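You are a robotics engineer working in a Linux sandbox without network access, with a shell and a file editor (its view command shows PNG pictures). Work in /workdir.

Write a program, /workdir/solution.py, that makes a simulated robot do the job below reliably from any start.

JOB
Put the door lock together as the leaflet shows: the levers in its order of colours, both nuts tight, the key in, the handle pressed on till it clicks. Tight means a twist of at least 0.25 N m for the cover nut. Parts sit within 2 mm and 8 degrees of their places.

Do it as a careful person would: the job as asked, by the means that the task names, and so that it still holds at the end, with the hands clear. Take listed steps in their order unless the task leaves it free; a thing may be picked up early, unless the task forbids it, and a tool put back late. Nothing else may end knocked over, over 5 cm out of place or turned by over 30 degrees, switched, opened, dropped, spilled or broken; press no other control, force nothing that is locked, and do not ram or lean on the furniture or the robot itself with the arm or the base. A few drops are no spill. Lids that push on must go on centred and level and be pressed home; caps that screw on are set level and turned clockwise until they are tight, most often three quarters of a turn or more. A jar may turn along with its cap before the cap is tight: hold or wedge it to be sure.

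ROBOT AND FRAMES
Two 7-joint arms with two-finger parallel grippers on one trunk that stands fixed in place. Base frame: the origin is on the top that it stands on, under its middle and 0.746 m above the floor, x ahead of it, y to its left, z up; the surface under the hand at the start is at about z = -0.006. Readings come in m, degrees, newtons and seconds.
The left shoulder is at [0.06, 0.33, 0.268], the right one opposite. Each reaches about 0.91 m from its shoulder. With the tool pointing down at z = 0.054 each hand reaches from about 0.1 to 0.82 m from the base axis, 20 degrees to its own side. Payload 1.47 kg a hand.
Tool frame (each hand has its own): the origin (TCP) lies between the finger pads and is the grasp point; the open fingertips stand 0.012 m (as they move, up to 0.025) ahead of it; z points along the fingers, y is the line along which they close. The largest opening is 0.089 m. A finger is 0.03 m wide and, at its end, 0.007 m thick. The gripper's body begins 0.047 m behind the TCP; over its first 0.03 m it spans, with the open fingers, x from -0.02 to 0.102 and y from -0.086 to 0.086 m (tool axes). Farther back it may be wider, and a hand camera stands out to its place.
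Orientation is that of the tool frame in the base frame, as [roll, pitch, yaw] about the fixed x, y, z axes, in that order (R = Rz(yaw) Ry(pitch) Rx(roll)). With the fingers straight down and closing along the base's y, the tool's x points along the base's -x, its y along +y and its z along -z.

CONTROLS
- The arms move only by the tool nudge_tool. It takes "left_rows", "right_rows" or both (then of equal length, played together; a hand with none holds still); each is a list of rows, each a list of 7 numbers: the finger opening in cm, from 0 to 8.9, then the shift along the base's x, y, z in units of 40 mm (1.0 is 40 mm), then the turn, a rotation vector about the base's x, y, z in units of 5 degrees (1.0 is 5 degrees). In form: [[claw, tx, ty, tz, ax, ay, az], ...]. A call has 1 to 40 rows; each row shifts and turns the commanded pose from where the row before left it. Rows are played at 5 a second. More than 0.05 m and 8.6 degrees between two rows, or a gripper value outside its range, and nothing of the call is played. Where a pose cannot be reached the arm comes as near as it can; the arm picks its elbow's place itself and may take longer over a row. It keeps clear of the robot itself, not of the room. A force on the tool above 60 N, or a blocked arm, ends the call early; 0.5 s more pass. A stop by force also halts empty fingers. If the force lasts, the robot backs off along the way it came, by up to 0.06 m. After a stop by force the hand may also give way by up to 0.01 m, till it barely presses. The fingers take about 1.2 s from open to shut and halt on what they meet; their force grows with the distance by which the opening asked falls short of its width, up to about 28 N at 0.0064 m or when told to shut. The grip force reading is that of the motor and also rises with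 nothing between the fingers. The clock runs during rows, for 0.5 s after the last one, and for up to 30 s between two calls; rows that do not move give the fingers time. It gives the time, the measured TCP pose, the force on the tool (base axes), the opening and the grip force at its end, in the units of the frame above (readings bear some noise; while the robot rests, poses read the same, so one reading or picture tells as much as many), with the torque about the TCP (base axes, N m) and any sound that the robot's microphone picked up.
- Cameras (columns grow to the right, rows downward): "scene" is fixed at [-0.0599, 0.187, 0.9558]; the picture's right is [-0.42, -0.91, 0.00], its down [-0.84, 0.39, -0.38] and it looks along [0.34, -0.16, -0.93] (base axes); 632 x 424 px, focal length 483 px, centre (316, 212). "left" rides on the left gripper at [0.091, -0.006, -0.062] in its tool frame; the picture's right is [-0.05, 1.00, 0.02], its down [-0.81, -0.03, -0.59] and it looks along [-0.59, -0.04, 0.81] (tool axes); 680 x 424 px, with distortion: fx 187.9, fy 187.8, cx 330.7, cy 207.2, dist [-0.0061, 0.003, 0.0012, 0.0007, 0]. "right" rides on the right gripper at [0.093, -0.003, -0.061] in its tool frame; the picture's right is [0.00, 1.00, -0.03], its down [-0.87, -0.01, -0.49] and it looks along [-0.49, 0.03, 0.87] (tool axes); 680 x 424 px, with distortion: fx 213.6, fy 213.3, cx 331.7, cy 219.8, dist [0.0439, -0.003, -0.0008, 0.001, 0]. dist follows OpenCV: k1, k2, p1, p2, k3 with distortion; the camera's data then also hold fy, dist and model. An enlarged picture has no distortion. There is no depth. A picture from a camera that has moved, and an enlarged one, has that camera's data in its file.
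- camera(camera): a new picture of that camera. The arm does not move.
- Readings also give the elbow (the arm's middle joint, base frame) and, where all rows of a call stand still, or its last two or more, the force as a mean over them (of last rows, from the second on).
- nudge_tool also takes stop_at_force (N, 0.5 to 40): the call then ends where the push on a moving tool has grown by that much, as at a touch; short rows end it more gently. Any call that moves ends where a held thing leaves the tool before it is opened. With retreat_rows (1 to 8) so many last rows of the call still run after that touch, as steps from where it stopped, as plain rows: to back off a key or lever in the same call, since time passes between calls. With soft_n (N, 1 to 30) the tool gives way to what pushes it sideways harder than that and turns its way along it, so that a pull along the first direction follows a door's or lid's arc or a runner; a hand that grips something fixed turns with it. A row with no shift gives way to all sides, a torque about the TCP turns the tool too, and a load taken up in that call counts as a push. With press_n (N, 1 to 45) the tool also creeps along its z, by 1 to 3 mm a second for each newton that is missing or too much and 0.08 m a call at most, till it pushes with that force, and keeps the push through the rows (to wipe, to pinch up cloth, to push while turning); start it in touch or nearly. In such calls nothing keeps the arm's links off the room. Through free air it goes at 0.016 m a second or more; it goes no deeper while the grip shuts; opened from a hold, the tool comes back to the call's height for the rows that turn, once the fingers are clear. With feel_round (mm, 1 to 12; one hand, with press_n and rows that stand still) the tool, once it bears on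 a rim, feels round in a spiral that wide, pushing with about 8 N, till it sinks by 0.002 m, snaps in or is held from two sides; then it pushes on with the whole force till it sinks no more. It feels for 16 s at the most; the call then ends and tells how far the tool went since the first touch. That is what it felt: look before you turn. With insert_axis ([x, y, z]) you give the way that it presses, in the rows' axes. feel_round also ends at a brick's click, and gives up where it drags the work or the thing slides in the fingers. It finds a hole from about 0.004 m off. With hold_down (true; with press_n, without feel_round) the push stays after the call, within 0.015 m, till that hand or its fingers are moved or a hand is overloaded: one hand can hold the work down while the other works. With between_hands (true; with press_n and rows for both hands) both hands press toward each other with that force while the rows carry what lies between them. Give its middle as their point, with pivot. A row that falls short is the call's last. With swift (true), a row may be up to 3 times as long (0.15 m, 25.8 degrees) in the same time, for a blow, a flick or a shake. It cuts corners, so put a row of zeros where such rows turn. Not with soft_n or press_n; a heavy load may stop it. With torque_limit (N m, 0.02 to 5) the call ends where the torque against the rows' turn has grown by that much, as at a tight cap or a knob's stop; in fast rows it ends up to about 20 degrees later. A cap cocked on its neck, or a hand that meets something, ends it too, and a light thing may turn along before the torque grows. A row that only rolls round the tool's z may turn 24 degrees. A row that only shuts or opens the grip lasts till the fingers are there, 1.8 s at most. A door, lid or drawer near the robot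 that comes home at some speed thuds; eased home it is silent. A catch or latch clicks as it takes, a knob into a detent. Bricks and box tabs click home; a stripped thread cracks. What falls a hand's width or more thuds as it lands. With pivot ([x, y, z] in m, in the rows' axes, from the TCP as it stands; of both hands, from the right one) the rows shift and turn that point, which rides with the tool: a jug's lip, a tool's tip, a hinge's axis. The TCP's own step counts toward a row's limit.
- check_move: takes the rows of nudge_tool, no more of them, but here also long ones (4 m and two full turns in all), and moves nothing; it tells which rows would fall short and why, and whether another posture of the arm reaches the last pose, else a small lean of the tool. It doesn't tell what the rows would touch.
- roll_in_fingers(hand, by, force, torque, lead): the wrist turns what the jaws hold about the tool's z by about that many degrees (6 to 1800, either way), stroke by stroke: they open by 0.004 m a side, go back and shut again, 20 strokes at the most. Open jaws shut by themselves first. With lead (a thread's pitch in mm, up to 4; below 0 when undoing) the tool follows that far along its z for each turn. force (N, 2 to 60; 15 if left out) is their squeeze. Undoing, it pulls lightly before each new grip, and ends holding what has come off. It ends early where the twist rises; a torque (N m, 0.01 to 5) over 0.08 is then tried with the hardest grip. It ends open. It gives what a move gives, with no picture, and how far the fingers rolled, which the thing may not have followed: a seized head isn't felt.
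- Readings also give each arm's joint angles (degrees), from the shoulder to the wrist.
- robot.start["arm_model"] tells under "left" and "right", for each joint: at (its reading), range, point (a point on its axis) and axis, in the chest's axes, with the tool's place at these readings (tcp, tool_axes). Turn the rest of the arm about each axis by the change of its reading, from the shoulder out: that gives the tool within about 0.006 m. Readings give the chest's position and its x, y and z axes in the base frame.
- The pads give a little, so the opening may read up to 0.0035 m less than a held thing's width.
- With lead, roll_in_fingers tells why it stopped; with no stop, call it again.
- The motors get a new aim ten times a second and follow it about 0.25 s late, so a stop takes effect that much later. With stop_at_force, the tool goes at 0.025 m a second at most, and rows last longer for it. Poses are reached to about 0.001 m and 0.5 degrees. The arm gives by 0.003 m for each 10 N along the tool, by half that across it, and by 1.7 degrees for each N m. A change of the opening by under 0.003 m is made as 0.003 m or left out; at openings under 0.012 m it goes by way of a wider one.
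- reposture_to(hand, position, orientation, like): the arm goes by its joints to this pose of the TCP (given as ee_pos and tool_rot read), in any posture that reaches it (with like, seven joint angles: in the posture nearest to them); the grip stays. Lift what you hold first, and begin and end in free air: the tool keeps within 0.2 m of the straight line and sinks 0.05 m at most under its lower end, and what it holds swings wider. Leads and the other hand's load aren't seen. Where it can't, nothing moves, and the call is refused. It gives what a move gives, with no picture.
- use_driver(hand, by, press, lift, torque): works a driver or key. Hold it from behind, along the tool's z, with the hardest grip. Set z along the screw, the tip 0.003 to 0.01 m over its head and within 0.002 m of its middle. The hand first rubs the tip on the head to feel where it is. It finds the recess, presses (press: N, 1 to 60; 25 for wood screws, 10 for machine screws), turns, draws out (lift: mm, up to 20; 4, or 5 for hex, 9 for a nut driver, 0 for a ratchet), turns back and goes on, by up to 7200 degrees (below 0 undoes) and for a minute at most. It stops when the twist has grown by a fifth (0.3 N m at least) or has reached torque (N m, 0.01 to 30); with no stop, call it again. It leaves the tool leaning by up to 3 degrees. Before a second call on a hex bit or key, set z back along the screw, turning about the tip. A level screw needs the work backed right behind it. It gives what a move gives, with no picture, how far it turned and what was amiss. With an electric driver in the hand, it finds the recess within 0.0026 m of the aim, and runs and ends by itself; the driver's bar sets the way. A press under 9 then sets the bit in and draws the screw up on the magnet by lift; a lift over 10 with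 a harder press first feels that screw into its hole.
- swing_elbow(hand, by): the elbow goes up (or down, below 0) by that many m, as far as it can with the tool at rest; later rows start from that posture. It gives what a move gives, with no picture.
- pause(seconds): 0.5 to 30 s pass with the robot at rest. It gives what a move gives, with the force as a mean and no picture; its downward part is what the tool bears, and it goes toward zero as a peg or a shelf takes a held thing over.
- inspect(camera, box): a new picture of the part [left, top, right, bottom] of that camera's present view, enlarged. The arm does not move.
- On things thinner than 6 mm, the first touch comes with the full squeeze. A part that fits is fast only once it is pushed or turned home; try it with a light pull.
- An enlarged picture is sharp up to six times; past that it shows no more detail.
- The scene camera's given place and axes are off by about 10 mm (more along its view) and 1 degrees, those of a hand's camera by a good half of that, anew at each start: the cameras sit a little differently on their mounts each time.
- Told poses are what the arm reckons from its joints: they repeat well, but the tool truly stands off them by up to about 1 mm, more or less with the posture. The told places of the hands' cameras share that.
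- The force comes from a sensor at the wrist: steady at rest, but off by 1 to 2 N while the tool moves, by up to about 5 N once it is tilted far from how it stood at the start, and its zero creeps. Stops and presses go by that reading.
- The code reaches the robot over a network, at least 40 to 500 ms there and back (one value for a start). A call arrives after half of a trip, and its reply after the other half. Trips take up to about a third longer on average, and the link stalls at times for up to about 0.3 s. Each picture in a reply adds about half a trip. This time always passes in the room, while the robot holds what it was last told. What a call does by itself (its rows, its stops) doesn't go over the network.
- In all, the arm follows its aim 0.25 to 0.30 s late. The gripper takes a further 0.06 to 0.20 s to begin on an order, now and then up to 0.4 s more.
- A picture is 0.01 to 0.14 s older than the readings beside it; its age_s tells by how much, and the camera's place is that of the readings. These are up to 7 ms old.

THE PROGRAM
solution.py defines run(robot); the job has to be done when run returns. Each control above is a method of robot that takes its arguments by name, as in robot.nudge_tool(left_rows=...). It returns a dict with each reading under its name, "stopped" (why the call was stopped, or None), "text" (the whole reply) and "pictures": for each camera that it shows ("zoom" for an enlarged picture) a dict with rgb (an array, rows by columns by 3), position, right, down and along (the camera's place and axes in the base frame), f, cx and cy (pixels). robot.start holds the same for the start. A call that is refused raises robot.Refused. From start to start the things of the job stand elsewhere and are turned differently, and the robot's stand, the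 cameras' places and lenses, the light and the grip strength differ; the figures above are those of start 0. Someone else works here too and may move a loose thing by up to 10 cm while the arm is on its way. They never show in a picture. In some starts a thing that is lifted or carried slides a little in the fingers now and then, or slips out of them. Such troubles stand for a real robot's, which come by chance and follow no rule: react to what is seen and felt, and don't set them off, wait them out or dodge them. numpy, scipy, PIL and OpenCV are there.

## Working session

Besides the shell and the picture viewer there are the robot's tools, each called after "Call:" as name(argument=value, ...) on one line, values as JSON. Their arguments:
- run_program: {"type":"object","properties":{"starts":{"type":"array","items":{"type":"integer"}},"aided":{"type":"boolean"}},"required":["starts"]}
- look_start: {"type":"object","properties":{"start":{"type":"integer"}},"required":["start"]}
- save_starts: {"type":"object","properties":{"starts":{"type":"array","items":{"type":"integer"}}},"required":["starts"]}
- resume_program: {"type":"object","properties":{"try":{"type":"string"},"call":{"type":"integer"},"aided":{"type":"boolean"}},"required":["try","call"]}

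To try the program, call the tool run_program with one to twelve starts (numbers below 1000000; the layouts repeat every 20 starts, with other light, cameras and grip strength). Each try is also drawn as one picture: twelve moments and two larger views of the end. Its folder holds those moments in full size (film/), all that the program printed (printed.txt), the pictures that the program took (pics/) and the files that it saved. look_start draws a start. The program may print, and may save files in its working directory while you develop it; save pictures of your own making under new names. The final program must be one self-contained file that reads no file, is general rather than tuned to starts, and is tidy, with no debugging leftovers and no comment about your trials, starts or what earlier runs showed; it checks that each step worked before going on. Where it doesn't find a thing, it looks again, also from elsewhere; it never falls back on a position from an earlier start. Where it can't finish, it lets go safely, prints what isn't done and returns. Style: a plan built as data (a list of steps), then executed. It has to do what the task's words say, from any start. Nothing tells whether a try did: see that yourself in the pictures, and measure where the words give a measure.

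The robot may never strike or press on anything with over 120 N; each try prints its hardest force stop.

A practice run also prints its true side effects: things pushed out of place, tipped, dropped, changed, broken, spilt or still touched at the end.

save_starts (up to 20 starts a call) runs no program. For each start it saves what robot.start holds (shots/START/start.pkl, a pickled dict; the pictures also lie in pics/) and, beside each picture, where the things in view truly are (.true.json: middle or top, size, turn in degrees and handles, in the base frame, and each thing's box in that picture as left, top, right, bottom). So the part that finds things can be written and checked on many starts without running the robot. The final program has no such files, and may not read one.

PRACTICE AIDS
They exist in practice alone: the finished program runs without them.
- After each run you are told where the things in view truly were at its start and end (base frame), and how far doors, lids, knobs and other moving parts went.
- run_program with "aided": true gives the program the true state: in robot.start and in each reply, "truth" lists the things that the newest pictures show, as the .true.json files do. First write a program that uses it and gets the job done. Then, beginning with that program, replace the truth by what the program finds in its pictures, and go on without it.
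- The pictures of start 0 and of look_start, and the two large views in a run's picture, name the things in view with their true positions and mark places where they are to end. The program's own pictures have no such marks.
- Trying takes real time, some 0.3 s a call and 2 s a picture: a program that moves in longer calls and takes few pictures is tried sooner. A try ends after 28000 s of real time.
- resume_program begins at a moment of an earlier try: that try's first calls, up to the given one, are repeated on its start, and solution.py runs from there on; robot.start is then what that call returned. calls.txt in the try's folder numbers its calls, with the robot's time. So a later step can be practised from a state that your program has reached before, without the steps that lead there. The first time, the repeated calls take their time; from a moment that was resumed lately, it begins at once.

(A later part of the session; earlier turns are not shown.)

```bash
cd /workdir && cat src/70_steps.py
```

```text
# ---------------------------------------------------------------- choosing a grip

LEANS = {0: 0, -20: 10, 15: 12, -45: 14}


def leeway(tool, gap, points):
    """How near the hand comes to the points."""
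    points = apply(inv(tool), points)
    points[:, 1] = np.abs(points[:, 1])
    near = points[box_distance(points, (-20, 0, -100), (102, gap / 2 + 42, 25)) < 20]
    return min(box_distance(near, *corners).min(initial=20) for corners in hand_boxes(gap))


def approach(bench, arm, part, place, grip):
    """The cheapest way for an arm to hold a part at a place: cost, the part's pose, and the posture over it."""
    things = bench.surroundings(part)
    points, options = things.surface(), []
    for T in part.alike(place):
        low = T @ grip.tool
        cost, q = bench.room.best_posture(arm.hand, pose(z=bench.room.table + HOVER + 5 - T[2, 3]) @ low, low)
        if cost < np.inf:
            cost += 3 * np.exp(-leeway(low, grip.width + 5, points) / 2)
            cost += 10 * things.hides(apply(T, part.shape.sample(20)), (low @ arm.mount)[:3, 3], 20).mean()
        options.append((cost, T, q))
    return min(options, key=lambda option: option[0])


def choose(bench, part):
    """The arm and the grip that suit both where the part lies and where it goes; the tool leans only if it must."""
    best = np.inf,
    for (lean, penalty), arm, upright in itertools.product(LEANS.items(), bench.arms, part.grips):
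        grip = replace(upright, lean=lean)
        if penalty < best[0]:
            cost, place, q = approach(bench, arm, part, part.place, grip)
            if penalty + cost < best[0]:
                cost += penalty + approach(bench, arm, part, pose(z=part.drop) @ bench.case.place @ part.seat, grip)[0]
                best = min(best, (cost, arm, grip, place, q), key=lambda option: option[0])
    if best[0] == np.inf:
        raise Defeat(f"no hand can bring the {part.name} to its seat")
    return best[1:]


# ---------------------------------------------------------------- measuring from close by

def measure(arm, name, shape, guess, slack, spread, **options):
    view = arm.look(apply(guess, shape.sample(200)), 1.25)
    found = match(shape, guess, [view], slack, spread, **options)
    if found.score < FOUND:
        raise Setback(f"the {name} is not where it should be")
    return found.pose


def screens(bench, arm, part, place):
    """What may hide a part at a place from an arm's camera, in the part's frame."""
    shape = bench.surroundings(part)
    if arm.part:
        shape += arm.part.shape.moved(arm.tool @ arm.held)
    return shape.weighted(0).moved(inv(place))


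def measure_loose(bench, arm, part, spread=6):
    """Looks where a thing lies; if it is not there, it counts as lost."""
    shape = Shape(bench.look_of(part).edges, part.shape.solids) + screens(bench, arm, part, part.place)
    slack = 2.5, 2.5, 0.05 if part.coiled else 0.7, part.wobble, part.wobble, 2.5
    turn = np.degrees(spread / norm(shape.sample(50) - shape.middle).max()) if part.period else 0
    part.lost = True
    bench.note(part, measure(arm, part.name, shape, part.place, slack, (spread, spread, 0, 0, 0, min(turn, 12)),
                             sure=0.72 if part.grips else 0.5))


def measure_waiting(bench, arm, part, spread):
    """Looks where a part is to be taken from. One in a socket of the stand can only lean and turn there."""
    if bench.berthed(part):
        measure_loose(bench, arm, bench.stand)
        if part.socketed:
            foot = pose(*bench.berth(part)[:3, 3])
            part.place[:3, 3], part.lost = foot[:3, 3], True
            shape = part.shape + screens(bench, arm, part, part.place)
            bench.note(part, measure(arm, part.name, shape, part.place, (0.6, 0.6, 0.4, 3, 3, 4), (0, 0, 0, 5, 5, 8),
                                     frame=foot))
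            return
    measure_loose(bench, arm, part, spread)


def measure_held(bench, arm):
    """Looks how the part sits in the fingers. A spring's coils may show anywhere along it, so they don't tell that."""
    part, frame = arm.part, arm.hold.frame
    if not arm.holding:
        raise Setback(f"the {part.name} is not in the fingers")
    view = arm.look(apply(arm.tool @ arm.held, part.shape.sample(200)), 1.3)
    guess, slack = view.tool @ arm.held, (1.5, 3 if part.coiled else 0.3, 0.5, 0.5, 1.5, 1.0)
    shape = part.shape + bench.surroundings(part).weighted(0).moved(inv(guess))
    found = match(shape, guess, [view], slack, (4, 0, 0, 0, 8, 6), guess @ frame, 3)
    if found.score < FOUND:
        put_back(arm)
        raise Setback(f"the {part.name} sits askew in the fingers")
    offset = inv(guess @ frame) @ found.pose @ frame
    offset[1, 3] *= not part.coiled
    arm.held = arm.held @ frame @ offset @ inv(frame)


def measure_fitted(bench, arm, part, guess, slack=(1.5, 1.5, 0.3), spread=(0,) * 6):
    """Looks how a part sits in the case; its pose is in the case's frame."""
    guess = bench.case.place @ guess
    shape = part.shape + screens(bench, arm, part, guess)
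    return inv(bench.case.place) @ measure(arm, part.name, shape, guess, (*slack, part.wobble, part.wobble, 3), spread)


# ---------------------------------------------------------------- handling the parts

def lift(arm, tare):
    """Lifts the held part clear, unless something that it is caught in comes up with it."""
    start = arm.aim
    arm.move(pose(z=45) @ start, step=8)
    if arm.weigh() - tare > arm.part.weight + 0.8:
        arm.creep(start, 5, 3)
        part = release(arm)
        raise Setback(f"the {part.name} is caught")
    arm.rise()


def release(arm):
    """Opens the fingers and draws them back; the part counts as lost until it has been seen again."""
    part = arm.part
    part.place, part.lost, arm.part = arm.tool @ arm.held, True, None
    arm.grip(min(max(arm.hold.width, arm.gap) + 5, WIDE_OPEN))
    arm.rise()
    return part


def put_back(arm):
    """Sets the held part down where it was taken from."""
    posture, tool = arm.source
    arm.rise()
    arm.travel(posture)
    arm.move(pose(z=45) @ tool)
    arm.creep(tool, 3, 2)
    release(arm)


def pick(bench, part):
    arm, grip, part.place, q = choose(bench, part)
    arm.travel(q)
    arm.calibrate()
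    measure_waiting(bench, arm, part, 6)
    points = (bench.surroundings(part) + part.shape.moved(part.place)).surface()
    arm.grip(max(grip.width + np.arange(5, 14, 2),
                 key=lambda gap: gap / 5 + min(leeway(part.place @ grip.tool, gap, points), 3)))
    top = part.shape.edges[:, 2].max() - grip.frame[2, 3]
    arm.move(part.place @ pose(z=top + 15) @ grip.tool)
    measure_waiting(bench, arm, part, 3)
    arm.move(part.place @ pose(z=top + 3) @ grip.tool)
    tool, tare = part.place @ grip.tool, arm.weigh()
    if part.flat and tilt_of(part.place) < 3 and not bench.over_case(part):
        arm.creep(pose(z=-3) @ tool, 3, 0.6)
    else:
        arm.creep(tool, 5, 3)
    shortfall, part.handled = (arm.tool - tool)[2, 3], True
    if shortfall > 2.5:
        part.lost = True
        raise Setback(f"the fingers met something beside the {part.name}")
    arm.grip(grip.width - 3 if part.coiled else 0)
    arm.part, arm.hold, arm.held = part, grip, inv(pose(z=shortfall) @ tool) @ part.place
    if not arm.holding or arm.gap > grip.width + 3:
        release(arm)
        raise Setback(f"the fingers missed the {part.name}")
    if part.socketed and bench.berthed(part):
        arm.move(pose(z=1.5) @ part.nearest(bench.berth(part), part.place) @ inv(arm.held), turn=3)
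    arm.source = q, arm.aim
    lift(arm, tare)
    measure_held(bench, arm)
    return arm


def entrance(bench, arm, part, seat):
    """The pose in which a part starts on its way in, by the case and by the part that it goes onto."""
    measure_loose(bench, arm, bench.case)
    T = pose(z=part.entry - seat[2, 3]) @ seat
    if part.mate:
        mate = bench.parts[part.mate]
        mate.fitted = measure_fitted(bench, arm, mate, mate.fitted)
        T = mate.fitted @ inv(mate.nearest(mate.seat, mate.fitted)) @ T
    return bench.case.place @ pose(*T[:2, 3], part.entry, yaw_of(T))


def offer(bench, arm, part):
    """Brings the held part just over its entry; gives its seat in the case's frame."""
    raised = pose(z=part.drop) @ bench.case.place
    cost, place, q = approach(bench, arm, part, raised @ part.seat, arm.hold)
    if cost == np.inf:
        put_back(arm)
        raise Setback(f"the {arm.hand} hand cannot bring the {part.name} to its seat")
    seat = inv(raised) @ place
    arm.travel(q)
    for height in (15, 3):
        measure_held(bench, arm)
        arm.move(pose(z=height) @ entrance(bench, arm, part, seat) @ inv(arm.held))
    return seat


def lead_in(bench, arm, part, seat):
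    """Lowers the held part into its seat, feeling round for it if it bears on a rim."""
    def height():
        return (inv(bench.case.place @ seat) @ arm.tool @ arm.held)[2, 3] - part.drop

    arm.clicked = arm.other.clicked = False
    tare = arm.weigh()
    if arm.lower(height() + 2) and height() > 3.5:
        measure_held(bench, arm)
        if tilt_of(arm.tool @ arm.held) < 2.5:
            arm.press(5, feel_round=3)
            measure_held(bench, arm)
        if height() > 3:
            arm.lift_off()
            lift(arm, tare - part.weight)
            raise Setback(f"the {part.name} does not go in")
    if not arm.holding:
        raise Setback(f"the {part.name} is not in the fingers")


def let_go(bench, arm, part, seat):
    release(arm)
    measure_loose(bench, arm, bench.case)
    bench.note(part, bench.case.place @ measure_fitted(bench, arm, part, seat, spread=(3, 3, 0, 0, 0, 8)))
    if not bench.accept(part):
        raise Setback(f"the {part.name} does not sit right")


def set_in(bench, part):
    """Brings a part to its seat, from wherever it is by now."""
    arm = next((arm for arm in bench.arms if arm.part is part), None)
    for thing in (bench.case, bench.stand, part):
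        if thing.lost:
            bench.seek(thing)
    if arm or not bench.accept(part):
        arm = arm or pick(bench, part)
        seat = offer(bench, arm, part)
        lead_in(bench, arm, part, seat)
        let_go(bench, arm, part, seat)


def touch(bench, part, pushes):
    """Brings shut fingertips down on a part in the lock; the nearer arm is the stiffer. Gives arm and seated pose."""
    set_in(bench, part)
    place, options = bench.case.place @ part.seat, []
    for arm, push in itertools.product(bench.arms, pushes):
        cost, T, q = approach(bench, arm, part, place, push)
        options.append((cost + (norm(place[:3, 3] - SHOULDER[arm.hand]) / 250) ** 2, q, arm, T @ push.tool))
    cost, q, arm, tool = min(options, key=lambda option: option[0])
    if cost == np.inf:
        raise Defeat(f"no hand gets to the {part.name}")
    tool = inv(bench.case.place) @ tool
    arm.travel(q)
    arm.calibrate()
    arm.grip(40)
    arm.move(pose(z=25) @ bench.case.place @ tool)
    measure_loose(bench, arm, bench.case)
    arm.grip(0)
    arm.move(pose(z=12) @ bench.case.place @ tool)
    if not arm.lower(16, 3):
        part.fitted, part.lost = None, True
        raise Setback(f"the {part.name} is not under the fingers")
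    return arm, bench.case.place @ tool


def tuck_in(bench, spring):
    """Pushes the spring down into its pocket, where the fingers that brought it have no room."""
    arm, home = touch(bench, spring, grips((0, 0, SPRING_RADIUS * bench.size), 0, 90))
    for force in (6, 12):
        if arm.tool[2, 3] > home[2, 3] + 0.8:
            arm.press(force, 8)
    seated = arm.tool[2, 3] < home[2, 3] + 2
    arm.rise()
    spring.fitted, spring.lost = spring.seat if seated else None, not seated
    if not seated:
        raise Setback("the spring does not go down")


def press_home(bench, handle):
    """Presses the handle down over the spindle till it clicks."""
    arm, _ = touch(bench, handle, grips((0, 0, HANDLE_TOP * bench.size), 0, 0, 180))
    for force in (15, 30, 45):
        arm.press(force, 15)
        if arm.clicked or arm.other.clicked:
            break
    arm.rise()
    if not (arm.clicked or arm.other.clicked):
        raise Setback("the handle does not click")
```

```bash
cd /workdir && cat src/75_nuts.py src/80_plan.py dev/hooks.py dev/full.py
```

```text
# ---------------------------------------------------------------- tightening a nut with both hands

TIGHT = 0.25
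STROKE = 90


@dataclass
class Stance:
    """An arm at work: its tool's pose, the posture from which it comes in, and the room that it takes."""
    arm: Arm
    tool: np.ndarray
    outside: np.ndarray
    strain: float
    spheres: tuple


def stances(bench, arm, tools, roll=0):
    """The stances for those of the tool poses that the arm can get to and roll in, easiest first."""
    found = []
    for tool in tools:
        strain, outside = bench.room.best_posture(arm.hand, pose(z=50) @ tool @ pose(z=-25), tool)
        if strain < np.inf:
            sweep = nearest_posture(arm.hand, tool, outside) + np.outer(np.arange(0, roll + 1, 30) - roll / 2, np.eye(7)[6])
            centres, radii, links = arm_spheres(arm.hand, sweep)
            spheres = centres[:, links < 8].reshape(-1, 3), np.tile(radii[links < 8], len(sweep))
            found.append(Stance(arm, tool, outside, strain + bench.room.strain(arm.hand, sweep).mean(), spheres))
    return sorted(found, key=lambda stance: stance.strain)


def pressing_tools(bench, nut):
    """Poses in which shut fingers, leaning away from the nut, hover over a corner of the cover."""
    points = bench.surroundings().surface()
    points = points[points[:, 2] > bench.room.table + LID + 3]
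    body = list(itertools.product((-20, 102), (-45, 45), (-47, -100)))
    for corner in np.array(rectangle(-58, 58, -36, 36)):
        away = corner - nut.seat[:2, 3]
        for swing, lean, roll in itertools.product((-60, -30, 0, 30, 60), (20, 35, 50), range(0, 360, 30)):
            tool = (bench.case.place @ pose(*corner, LID + 16, np.degrees(np.arctan2(away[1], away[0])) + swing)
                    @ rotation(1, lean) @ DOWN @ pose(z=-fingertip(0), yaw=roll))
            if norm(away) > 60 and apply(tool, body)[:, 2].min() > bench.room.table + 42:
                if leeway(pose(z=-12) @ tool, 0, points) > 10:
                    yield tool


def choose_stances(bench, nut):
    """The stances of the arm that turns the nut and of the one that keeps the lock from turning."""
    home = bench.case.place @ pose(z=-THREAD) @ nut.seat
    turning, pressing = [T @ nut.grips[0].tool for T in nut.alike(home)], list(pressing_tools(bench, nut))
    options = []
    for arm in bench.arms:
        for turner, holder in itertools.product(stances(bench, arm, turning, STROKE), stances(bench, arm.other, pressing)):
            gap = sphere_gap(*turner.spheres, *holder.spheres)
            if gap > 12:
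                options.append((turner.strain + holder.strain + 30 * np.exp(-gap / 20), turner, holder))
    for _, turner, holder in sorted(options, key=lambda option: option[0])[:30]:
        hand = holder.arm.hand
        if route(bench.room, hand, HOME[hand], holder.outside, BARE_HAND, turner.spheres):
            return turner, holder
    raise Setback(f"there is no room for both hands at the {nut.name}")


@contextlib.contextmanager
def taking(stance):
    """The arm comes to its stance, and leaves it by the way it came whatever happens there."""
    arm = stance.arm
    arm.go(stance.outside)
    outside, opening = arm.aim, arm.opening
    try:
        yield
    finally:
        arm.grip(opening)
        arm.lift_off()
        arm.move(outside)


def hold_down(arm, tool):
    """Presses on the cover with shut fingers; the push lasts until that hand moves again."""
    arm.move(pose(z=15) @ tool, tool, step=12)
    if not arm.lower(22, 4, 1.5):
        raise Setback("the cover is not under the fingers")
    arm.press(25, 8, hold_down=True)


def stroke(arm, nut, torque, turn=15.0):
    """Turns the nut by one stroke at most, and goes back open; tells whether the twist rose to the torque."""
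    start, opening = arm.aim, arm.opening
    arm.grip(0)
    if arm.gap < nut.grips[0].width - 4:
        raise Setback(f"the {nut.name} is not between the fingers")
    reply = arm.move(start @ pose(yaw=STROKE), turn=turn, torque_limit=torque)
    arm.grip(opening)
    arm.move(start, turn=8 if reply["stopped"] else 15)
    return "torque" in (reply["stopped"] or "")


def nut_height(bench, arm, nut):
    """Looks how far the nut still stands over the cover."""
    measure_loose(bench, arm, bench.case)
    guess = pose(*nut.seat[:2, 3], nut.fitted[2, 3])
    nut.fitted = measure_fitted(bench, arm, nut, guess, (0.2, 0.2, 2), (0, 0, 3, 0, 0, 0))
    return nut.fitted[2, 3] - LID * bench.size


def run_down(bench, arm, nut, tool):
    """Turns the nut until it bears on the cover, and on until the pads slip. The tool's pose is in the case's frame."""
    snug = False
    for _ in range(12):
        if nut_height(bench, arm, nut) < 1.2 and snug:
            for _ in range(4):
                stroke(arm, nut, 2 * TIGHT, 8)
            if any(stroke(arm, nut, TIGHT) for _ in range(3)):
                return
        arm.move(bench.case.place @ tool @ pose(yaw=-STROKE / 2))
        snug = any(stroke(arm, nut, TIGHT) for _ in range(360 // STROKE))
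    raise Setback(f"the {nut.name} does not come tight")


def tighten(bench, nut):
    """One hand holds the lock down while the other turns the nut."""
    set_in(bench, nut)
    turner, holder = choose_stances(bench, nut)
    arm, to_case = turner.arm, inv(bench.case.place)
    arm.other.park()
    arm.other.grip(0)
    arm.calibrate()
    arm.grip(nut.grips[0].width + 10)
    with taking(turner):
        for over in (26, 0):
            nut_height(bench, arm, nut)
            arm.move(pose(z=over) @ bench.case.place @ to_case @ turner.tool, step=12)
        with taking(holder):
            hold_down(holder.arm, bench.case.place @ to_case @ holder.tool)
            run_down(bench, arm, nut, to_case @ turner.tool)
    measure_loose(bench, arm, bench.case)
# ---------------------------------------------------------------- the plan

@dataclass
class Step:
    text: str
    action: callable
    part: str = None


def stand_clear(bench):
    for arm in sorted(bench.arms, key=lambda arm: -norm(arm.joints - HOME[arm.hand])):
        arm.park()


PLAN = [
    Step("find the case", find_case),
    Step("read the leaflet", read_leaflet),
    Step("find the parts", find_parts),
    Step("put the latch bolt in", set_in, "latch bolt"),
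    Step("put the follower in", set_in, "follower"),
    Step("put the spring in", set_in, "spring"),
    Step("tuck the spring down", tuck_in, "spring"),
    Step("put the dead bolt in", set_in, "dead bolt"),
    *(Step(f"put the {lever} in", set_in, lever) for lever in LEVERS),
    Step("put the spacer on", set_in, "spacer"),
    Step("put the cover on", set_in, "cover"),
    Step("put the first nut on", set_in, "first nut"),
    Step("tighten the first nut", tighten, "first nut"),
    Step("put the second nut on", set_in, "second nut"),
    Step("tighten the second nut", tighten, "second nut"),
    Step("put the key in", set_in, "key"),
    Step("put the spindle in", set_in, "spindle"),
    Step("put the rose on", set_in, "rose"),
    Step("put the handle on", set_in, "handle"),
    Step("press the handle home", press_home, "handle"),
    Step("bring the hands clear", stand_clear),
]
ATTEMPTS = 6


def back_off(bench):
    """Lifts the hands after a setback; a part that has left the fingers counts as lost below them."""
    for arm in bench.arms:
        with contextlib.suppress(Setback):
            if arm.part and not arm.holding:
                release(arm)
            arm.rise()


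def persist(bench, step):
    """Does a step, trying afresh after each setback."""
    for _ in range(ATTEMPTS):
        try:
            return step.action(bench, bench.parts[step.part]) if step.part else step.action(bench)
        except Setback as setback:
            print(f"Setback: {setback}.")
            back_off(bench)
    raise Defeat(f"{ATTEMPTS} attempts to {step.text} failed")


def give_up(bench):
    for arm in bench.arms:
        with contextlib.suppress(Setback):
            if arm.part:
                put_back(arm)
    back_off(bench)
    with contextlib.suppress(Setback):
        stand_clear(bench)


def execute(bench, plan):
    for k, step in enumerate(plan):
        try:
            persist(bench, step)
        except Defeat as defeat:
            give_up(bench)
            print(f"Stopped: {defeat}. Not done: {', '.join(step.text for step in plan[k:])}.")
            return
    print("The lock is together.")


def run(robot):
    execute(Bench(robot), PLAN)
"""dev only: logs calls, stores views and checkpoints"""
import pickle,time,os,glob,sys,traceback,numpy as np,cv2
import lock as K
np.set_printoptions(precision=2,suppress=True,linewidth=200)
import builtins
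LOG=open('log.txt','a',buffering=1)
def print(*a): builtins.print(*a,file=LOG)
def both(*a): print('PRINT',*a); STATE['echo'] and builtins.print(*a)
K.print=both
VIEWS=[];FITS=[];STATE={'tag':'','verbose':True,'echo':False};CK={}
def pack(v,**k):
    return dict(jpg=cv2.imencode('.jpg',v.rgb[...,::-1],[cv2.IMWRITE_JPEG_QUALITY,96,cv2.IMWRITE_JPEG_SAMPLING_FACTOR,cv2.IMWRITE_JPEG_SAMPLING_FACTOR_444])[1],camera=v.camera,focal=v.focal,centre=v.centre,tool=v.tool,**k)
_look=K.Arm.look
def look(self,*a,**k):
    v=_look(self,*a,**k); v.n=len(VIEWS)
    VIEWS.append(pack(v,hand=self.hand,gap=self.gap,tag=STATE['tag'],call=N[0],q={h:np.array(self.readings[h+'_joint angles'])*K.JOINT_SIGN[h] for h in K.HANDS},truth=self.readings.get('truth')))
    return v
K.Arm.look=look
_call=K.Arm.call
N=[2]
def call(self,control,**a):
    N[0]+=1
    try: r=_call(self,control,**a)
    except K.Setback as e: print('   #%d REFUSED'%N[0],e); raise
    if control in('inspect','camera'): return r
    ex=[l for l in r['text'].split('\n') if l.strip() and not l.startswith(('left_','right_','chest','time_s','head pan')) and 'allow' not in l]
    o={k:v for k,v in a.items() if not k.endswith('rows') and k not in('hand','position','orientation','like')}
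    if STATE['verbose'] or r['stopped']:
        print('   #%d t%.0f %s %s'%(N[0],self.readings['time_s'],self.hand[0],control[:5]),self.tool[:3,3].round(1),'g%.1f'%self.gap,'F',self.reading('ft_force'),*( [self.joints.round(),'cl%.0f'%self.room.clearance(self.hand,self.joints)] if control=='reposture_to' else []),o or '',' '.join(ex).replace(': the force on the tool changed by as much as was asked; the commanded pose now lies on the row\'s line, as far along as the tool got',' TOUCH')[:500])
    return r
K.Arm.call=call
_move=K.Arm.move
MISS=[]
def move(self,*t,**k):
    r=_move(self,*t,**k)
    if not r['stopped']: MISS.append((N[0],*(self.tool-t[-1])[:3,3],*K.turn_of(self.tool@K.inv(t[-1]))))
    return r
K.Arm.move=move
_follow=K.Arm.follow
def follow(self,st):
    _follow(self,st); MISS.append((-N[0],*(self.tool-self.aim)[:3,3],*K.turn_of(self.tool@K.inv(self.aim))))
K.Arm.follow=follow
_match=K.match
def match(shape,guess,views,*a,**k):
    t=time.process_time(); f=_match(shape,guess,views,*a,**k); fr=sys._getframe(1); L=fr.f_locals
    name=L.get('name') or L['part'].name; M=K.pose(*shape.middle)
    print('      fit%d v%s %s: %.2f seen %.0f'%(len(FITS),getattr(views[-1],'n','?'),name,f.score,f.seen),K.twist_of(K.inv(guess@M)@f.pose@M),'%.1fs'%(time.process_time()-t),'CONFIRM' if len(views)>1 else '')
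    FITS.append(dict(name=name,shape=K.Shape(shape.edges.astype(np.float32),shape.solids),guess=guess,views=[getattr(v,'n',None) for v in views],fit=f,args=(a,k)))
    return f
K.match=match
_cand=K.Bench.sightings
def cand(self,*a,**k):
    t=time.process_time(); R=_cand(self,*a,**k)
    print('   cand',a[0].name,' '.join('%.2f(%d,%d,%d y%d t%d)'%(f.score,*f.pose[:3,3],K.yaw_of(f.pose),K.tilt_of(f.pose)) for f in R[:5]),'%.0fs'%(time.process_time()-t))
    return R
K.Bench.sightings=cand
K.Arm.__getstate__=lambda s:{k:({a:b for a,b in v.items() if a!='pictures'} if k=='readings' else dict(v,rgb=np.zeros((424,680,0))) if k=='lens' else v) for k,v in s.__dict__.items() if k!='robot'}
K.Bench.__getstate__=lambda s:dict(s.__dict__,views=[])
def checkpoint(tag,bench,**k):
    STATE['tag']=tag; CK[tag]=pickle.dumps(dict(bench=bench,N=N[0],**k)); print('== %s call %d cpu %.0f'%(tag,N[0],time.process_time()))
def restore(robot,run,tag):
    D=pickle.loads(pickle.load(open(glob.glob('/workdir/runs/%s*/ck.pkl'%run)[0],'rb'))[tag]); b=D['bench']
    r=dict(robot.pause(seconds=.5)); N[0]=D['N']+1
    for a in b.arms: a.robot,a.readings=robot,r; a.tool=a.told_pose()
    new=K.list_parts(b.size)
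    for n,p in new.items():
        for f in KEEP:
            if hasattr(b.parts[n],f): setattr(p,f,getattr(b.parts[n],f))
    for a in b.arms:
        if a.part: a.part=new[a.part.name]
    b.parts=new
    return D
KEEP=('place','fitted','lost','colour','handled')
def save(**k):
    pickle.dump(CK,open('ck.pkl','wb')); pickle.dump(dict(views=VIEWS,fits=FITS,miss=MISS,**k),open('views.pkl','wb'))
_persist=K.persist
def persist(bench,step):
    if step.part: checkpoint(step.action.__name__+' '+step.part,bench)
    return _persist(bench,step)
K.persist=persist
def resume(robot,run,tag,skip=0,count=99):
    b=restore(robot,run,tag)['bench']
    k=[s.action.__name__+' '+(s.part or '') for s in K.PLAN].index(tag)
    K.execute(b,K.PLAN[k+skip:k+skip+count]); checkpoint('end',b); return b
_held=K.measure_held
def measure_held(b,arm):
    _held(b,arm); f=arm.hold.frame; print('      held',K.twist_of(K.inv(f)@arm.hold.tool@arm.held@f),'to seat',K.twist_of(K.inv(arm.part.nearest(b.case.place@arm.part.seat,arm.tool@arm.held))@arm.tool@arm.held))
K.measure_held=measure_held
_lead=K.lead_in
def lead_in(b,arm,part,seat):
    _lead(b,arm,part,seat); print('   DEPTH',K.twist_of(K.inv(b.case.place@seat)@arm.tool@arm.held))
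K.lead_in=lead_in
_accept=K.Bench.accept
def accept(b,p):
    was=p.fitted is not None; r=_accept(b,p); T=K.inv(b.case.place)@p.place
    if not was and p.handled: print('   FITTED' if r else '   LOOSE',p.name,K.twist_of(K.inv(p.nearest(p.seat,T))@T))
    return r
K.Bench.accept=accept
_choose=K.choose
def choose(b,p):
    r=_choose(b,p); print('   choose',r[0].hand,K.twist_of(r[1].frame).round(),'lean',r[1].lean,'at',K.twist_of(r[2]).round()); return r
K.choose=choose
import sys; sys.path.insert(0,'/workdir/dev')
import hooks
import lock as K
hooks.STATE['echo']=False
def run(robot):
    try: K.run(robot)
    finally: hooks.save(truth=robot.start.get('truth'))
```

```bash
cd /workdir && cat src/10_geometry.py src/20_kinematics.py src/30_shapes.py
```

```text
"""Assembles the mortice lock as its leaflet shows.

The hand cameras find the parts and measure them against drawings of their edges. The plan is a list of
steps, each of which picks one part, seats it, and checks the result. Lengths are in mm, angles in degrees.
"""
import contextlib
import itertools
import re
from dataclasses import dataclass, field, replace

import cv2
import numpy as np
from scipy.spatial.transform import Rotation


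# ---------------------------------------------------------------- geometry

def rotation(axis, angle):
    """4 x 4 turn (or a stack of them) about the x, y or z axis (0, 1, 2)."""
    a = np.radians(np.asarray(angle, float))
    T = np.tile(np.eye(4), a.shape + (1, 1))
    i, j = (axis + 1) % 3, (axis + 2) % 3
    T[..., i, i] = T[..., j, j] = np.cos(a)
    T[..., j, i] = np.sin(a)
    T[..., i, j] = -np.sin(a)
    return T


def pose(x=0.0, y=0.0, z=0.0, yaw=0.0):
    T = rotation(2, yaw)
    T[:3, 3] = x, y, z
    return T


def twist(v):
    """Pose from a shift and a rotation vector."""
    T = pose(*v[:3])
    T[:3, :3] = cv2.Rodrigues(np.radians(np.asarray(v[3:6], float)))[0]
    return T


def turn_of(T):
    return Rotation.from_matrix(T[:3, :3]).as_rotvec(degrees=True)


def twist_of(T):
    return np.r_[T[:3, 3], turn_of(T)]


def yaw_of(T):
    return np.degrees(np.arctan2(T[1, 0], T[0, 0]))


def tilt_of(T):
    return np.degrees(np.arccos(np.clip(T[2, 2], -1, 1)))


def apply(T, points):
    return np.asarray(points, float) @ T[:3, :3].T + T[:3, 3]


def wrap(angle, period=360.0):
    return (angle + period / 2) % period - period / 2


def norm(v):
    return np.linalg.norm(v, axis=-1)


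def unit(v):
    return v / np.maximum(norm(v), 1e-9)[..., None]


inv = np.linalg.inv
DOWN = rotation(0, 180)
# ---------------------------------------------------------------- arm kinematics

HANDS = ("left", "right")
SHOULDER = {"left": np.array([60.0, 330.0, 268.0]), "right": np.array([60.0, -330.0, 268.0])}
JOINT_SIGN = {"left": np.array([-1, 1, -1, 1, -1, 1, -1]), "right": np.ones(7)}
JOINT_LOW = np.array([-175.0, -116, -175, -3, -175, -95, -175])
JOINT_HIGH = np.array([175.0, 118, 175, 181, 175, 178, 175])
UPPER_ARM, FOREARM, WRIST = (52.5, 0, 293.0), (-77.5, 0, 342.5), (-76.0, 0, 97.0)
FLANGE_TO_TOOL = pose(0, 0, 149.8, 180)


def link_poses(hand, q):
    """Poses of the seven links and of the tool for joint angles q (..., 7)."""
    q = np.asarray(q, float)
    offsets = (SHOULDER[hand], (0, 0, 0), (0, 0, 0), UPPER_ARM, FOREARM, (0, 0, 0), WRIST)
    T, out = np.eye(4), []
    for k, offset in enumerate(offsets):
        T = T @ pose(*offset) @ rotation(1 if k % 2 else 2, q[..., k])
        out.append(T)
    return out + [T @ FLANGE_TO_TOOL]


def postures(hand, T, spacing=4.0, margin=6.0):
    """Joint angles that reach tool pose T, sampled along the last joint."""
    q7 = np.repeat(np.arange(-172, 173, spacing), 2)
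    link6 = T @ inv(FLANGE_TO_TOOL) @ rotation(2, -q7) @ inv(pose(*WRIST))
    v = np.einsum("nji,nj->ni", link6[:, :3, :3], SHOULDER[hand] - link6[:, :3, 3])
    a, b = np.array(UPPER_ARM), np.array(FOREARM)
    with np.errstate(invalid="ignore"):
        bend = np.arccos((norm(v) ** 2 - a @ a - b @ b) / (2 * norm(a) * norm(b)))
        q4 = np.degrees(bend + np.arctan2(a[0], a[2]) - np.arctan2(b[0], b[2]))
        u = -b - rotation(1, -q4)[:, :3, :3] @ a
        q5 = np.degrees(np.arcsin(-v[:, 1] / u[:, 0]))
        q5[1::2] = wrap(180 - q5[1::2])
        q6 = np.degrees(np.arctan2(u[:, 0] * np.cos(np.radians(q5)), u[:, 2]) - np.arctan2(v[:, 0], v[:, 2]))
        R = link6 @ rotation(1, -q6) @ rotation(2, -q5) @ rotation(1, -q4)
        q1 = np.degrees(np.arctan2(R[:, 1, 2], R[:, 0, 2]))
        q2 = np.degrees(np.arccos(np.clip(R[:, 2, 2], -1, 1)))
        q3 = np.degrees(np.arctan2(R[:, 2, 1], -R[:, 2, 0]))
        q = wrap(np.vstack([np.c_[q1, q2, q3, q4, q5, q6, q7], np.c_[q1 + 180, -q2, q3 + 180, q4, q5, q6, q7]]))
        return q[np.all((q > JOINT_LOW + margin) & (q < JOINT_HIGH - margin), axis=1)]


def nearest_posture(hand, T, like):
    q = postures(hand, T)
    return q[norm(q - like).argmin()]


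def beads(*stations):
    """Overlapping spheres (x, y, z, radius) strung along the given ones."""
    out = [np.array(stations[:1], float)]
    for a, b in itertools.pairwise(np.array(stations, float)):
        n = int(np.ceil(norm(b[:3] - a[:3]) / min(a[3], b[3])))
        out.append(np.linspace(a, b, n + 1)[1:])
    return np.vstack(out)


LINK_SPHERES = (
    (0, beads((0, 0, -230, 52), (0, 0, -100, 48), (0, 0, 0, 50))),
    (1, beads((0, 75, 0, 58), (0, 75, 105, 48), (0, 0, 115, 48), (0, 0, 180, 48))),
    (2, beads((0, 0, 200, 48), (52, 0, 293, 50))),
    (3, beads((0, -80, 0, 52), (-60, -75, 80, 42), (-77, 0, 120, 42))),
    (4, beads((0, 0, -170, 42), (0, -20, -130, 38), (0, -75, -70, 30), (0, -65, 0, 40))),
    (5, beads((0, 0, 0, 42), (-76, 0, -30, 44), (-76, 0, 90, 42))),
    (7, beads((0, 0, -120, 45))),
    (7, beads((0, -33, -75, 32), (0, 33, -75, 32))),
    (7, beads((55, 0, -105, 22), (93, 0, -68, 22))),
    (8, beads((0, -35, -45, 28), (0, -12, 0, 16), (0, 12, 0, 16), (0, 35, -45, 28))),
)


def arm_spheres(hand, q):
    """Centres (..., n, 3), radii and link numbers of the spheres that enclose an arm; link 8 is the fingers."""
    T = link_poses(hand, q)
    T.append(T[-1])
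    mirror = (1, JOINT_SIGN[hand][0], 1)
    centres = [s[:, :3] * mirror @ np.swapaxes(T[k][..., :3, :3], -1, -2) + T[k][..., None, :3, 3]
               for k, s in LINK_SPHERES]
    return (np.concatenate(centres, axis=-2), np.concatenate([s[:, 3] for _, s in LINK_SPHERES]),
            np.concatenate([np.full(len(s), k) for k, s in LINK_SPHERES]))
# ---------------------------------------------------------------- drawings of things

EDGE_SPACING = 1.0


@dataclass
class Shape:
    """Edges are rows of point, tangent, the two face normals, rounding radius and weight.

    Solids are upright prisms (frame, outline segments, bottom, top) that hide what lies behind them.
    """
    edges: np.ndarray = field(default_factory=lambda: np.zeros((0, 14)))
    solids: tuple = ()

    def __add__(self, other):
        return Shape(np.vstack([self.edges, other.edges]), self.solids + other.solids)

    def moved(self, T):
        size = norm(T[:3, 0])
        e = self.edges.copy()
        e[:, :3] = apply(T, e[:, :3])
        e[:, 3:12] = (e[:, 3:12].reshape(-1, 3) @ T[:3, :3].T / size).reshape(-1, 9)
        e[:, 12] *= size
        return Shape(e, tuple((T @ frame, *rest) for frame, *rest in self.solids))

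    def scaled(self, size):
        return self.moved(np.diag([size, size, size, 1.0]))

    def weighted(self, weight):
        return Shape(self.edges * np.r_[np.ones(13), weight] if weight else self.edges[:0], self.solids)

    @property
    def middle(self):
        return (self.edges[:, :3].min(0) + self.edges[:, :3].max(0)) / 2

    def sample(self, count):
        return self.edges[np.linspace(0, len(self.edges) - 1, count).astype(int), :3]

    def surface(self):
        """Points on the edges and round the bars."""
        p, t, r = self.edges[:, :3], self.edges[:, 3:6], self.edges[:, 12:13]
        u = unit(np.cross(t, (0.01, 0.02, 1)))
        bars = r[:, 0] > 2
        rings = [p + r * (c * u + s * np.cross(t, u)) for c, s in disc(1, n=8)]
        return np.vstack([p + r * unit(self.edges[:, 6:9] + self.edges[:, 9:12])] + [ring[bars][::3] for ring in rings])

    def hides(self, points, eye, skip=0.5):
        """Which points have a solid between them and the eye, not counting the first `skip` mm."""
        hidden = np.zeros(len(points), bool)
        start = (skip / norm(eye - points))[:, None]
        for frame, segments, bottom, top in self.solids:
            p = apply(inv(frame), points)
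            d = apply(inv(frame), eye) - p + 1e-9
            corners = np.c_[[segments.min((0, 1)), segments.max((0, 1))], [bottom, top]]
            spans = np.sort((corners[:, None] - p) / d, axis=0)
            near = ~hidden & (np.maximum(spans[0].max(1), start[:, 0]) <= np.minimum(spans[1].min(1), 1))
            p, d, t0 = p[near], d[near], start[near]
            a, e = segments[:, 0], segments[:, 1] - segments[:, 0]
            wx, wy = a[:, 0] - p[:, :1], a[:, 1] - p[:, 1:2]
            det = d[:, :1] * e[:, 1] - d[:, 1:2] * e[:, 0] + 1e-12
            t, u = (wx * e[:, 1] - wy * e[:, 0]) / det, (wx * d[:, 1:2] - wy * d[:, :1]) / det
            crosses = (u >= 0) & (u < 1)
            enter, leave = np.maximum(spans[0][near, 2:], t0), spans[1][near, 2:]
            hidden[near] = (crosses & (t > enter) & (t < leave)).any(1) | ((crosses & (t > enter)).sum(1) % 2 == 1)
        return hidden

    def outline(self, eye):
        """Points, tangents and weights of the edges that show from the eye."""
        e = self.edges
        p, t, a, b, r = e[:, :3], e[:, 3:6], e[:, 6:9], e[:, 9:12], e[:, 12]
        view = unit(eye - p)
        faces = ((a * view).sum(1) > 0).astype(int) + ((b * view).sum(1) > 0)
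        faces[(faces == 2) & (r > 5)] = 0
        faces[norm(a) == 0] = 1
        out = unit(np.cross(t, view))
        out[(out * (a + b)).sum(1) < 0] *= -1
        p = p + r[:, None] * np.where(faces[:, None] == 2, unit(a + b), out)
        weight = e[:, 13] * np.where((faces == 2) & (r > 0.2), 0.35, 1) * norm(np.cross(t, view))
        keep = np.flatnonzero(faces)
        keep = keep[~self.hides(p[keep], eye, 0.5 + 2.5 * np.minimum(r[keep], 1))]
        return p[keep], t[keep], weight[keep]


def edge_rows(points, tangent, a, b, radius=0.0, weight=1.0):
    columns = [np.broadcast_to(c, np.shape(points)) for c in (points, tangent, a, b)]
    return Shape(np.c_[np.hstack(columns), np.tile([radius, weight], (len(points), 1))])


def line(start, end, a, b, radius=0.0, spacing=EDGE_SPACING):
    """A straight edge between two faces with the normals a and b; a long one counts less for its length."""
    start, end, a, b = (np.asarray(v, float) for v in (start, end, a, b))
    n = max(int(norm(end - start) / spacing - 0.437), 1)
    points = np.linspace(start, end, n + 2)[1:-1] - radius * (a + b) / (1 + a @ b)
    return edge_rows(points, unit(end - start), a, b, radius, min(1, (20 / n) ** 0.6))


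def rod(start, end, radius):
    """The two flanks of a round bar."""
    return line(start, end, (0, 0, 0), (0, 0, 0), radius) + line(end, start, (0, 0, 0), (0, 0, 0), radius)


def tube(path, radius):
    """The two flanks of a bent bar."""
    tangent = unit(np.gradient(path, axis=0))
    return edge_rows(path, tangent, 0, 0, radius) + edge_rows(path, -tangent, 0, 0, radius)


def disc(radius, x=0.0, y=0.0, n=20):
    a = np.linspace(0, 2 * np.pi, n, endpoint=False)
    return np.c_[x + radius * np.cos(a), y + radius * np.sin(a)]


def rectangle(x0, x1, y0, y1):
    return [(x0, y0), (x1, y0), (x1, y1), (x0, y1)]


def rounded(x0, x1, y0, y1, radius):
    arcs = disc(radius, n=12)[(3 * np.arange(2, 6)[:, None] + np.arange(4)) % 12]
    return (np.array(rectangle(x0 + radius, x1 - radius, y0 + radius, y1 - radius))[:, None] + arcs).reshape(-1, 2)


def solid(loops, bottom, top):
    segments = np.vstack([np.stack([loop, np.roll(loop, -1, 0)], 1) for loop in loops])
    return Shape(solids=((np.eye(4), segments.astype(float), bottom, top),))


def prism(outline, bottom, top, holes=(), radius=0.0, skip=()):
    """An upright prism; loops run anticlockwise, and the sides numbered in `skip` get no edges."""
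    loops = [np.array(outline, float)] + [np.array(hole, float)[::-1] for hole in holes]
    shape, side = solid(loops, bottom, top), itertools.count()
    for loop in loops:
        ahead = np.roll(loop, -1, 0)
        normals = np.c_[unit(ahead - loop)[:, ::-1] * (1, -1), np.zeros(len(loop))]
        for p, q, before, normal in zip(loop, ahead, np.roll(normals, 1, 0), normals):
            if next(side) in skip:
                continue
            shape += line((*p, top), (*q, top), normal, (0, 0, 1), radius)
            shape += line((*p, bottom), (*q, bottom), normal, (0, 0, -1), radius).weighted(0.6)
            if np.cross(before, normal)[2] > 0.6:
                shape += line((*p, bottom), (*p, top), before, normal, radius)
    return shape


def box(x0, x1, y0, y1, bottom, top, radius=0.0):
    return prism(rectangle(x0, x1, y0, y1), bottom, top, radius=radius)


def marking(outline, z, spacing=EDGE_SPACING):
    up = (0, 0, 1)
    return sum((line((*p, z), (*q, z), up, up, 0, spacing) for p, q in zip(outline, np.roll(outline, -1, 0))), Shape())


def turned(profile, x=0.0, y=0.0):
    """A round body; the profile (radius, height) runs up its outside, then inward and down its bore."""
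    profile = np.array(profile, float)
    steps = unit(np.diff(np.vstack([profile[0] - (1, 0), profile, profile[-1] - (1, 0)]), axis=0))
    shape = Shape()
    for k, (r, z) in enumerate(profile):
        ring = np.c_[disc(1, n=int(4.37 * r) + 16), np.zeros(int(4.37 * r) + 16)]
        a, b = (ring * s[1] - (0, 0, s[0]) for s in steps[k:k + 2])
        shape += edge_rows(ring * r + (0, 0, z), np.cross((0, 0, 1), ring), a, b, weight=1 if k else 0.6)
    bore = [disc(profile[-1, 0] * 1.02)] if profile[-1, 1] < profile[:, 1].max() else []
    for (r0, z0), (r1, z1) in itertools.pairwise(profile):
        if z1 > z0:
            shape += solid([disc(min(r0, r1))] + bore, z0, z1)
            if r0 == r1:
                shape += rod((0, 0, z0), (0, 0, z1), r0)
    return shape.moved(pose(x, y))
```

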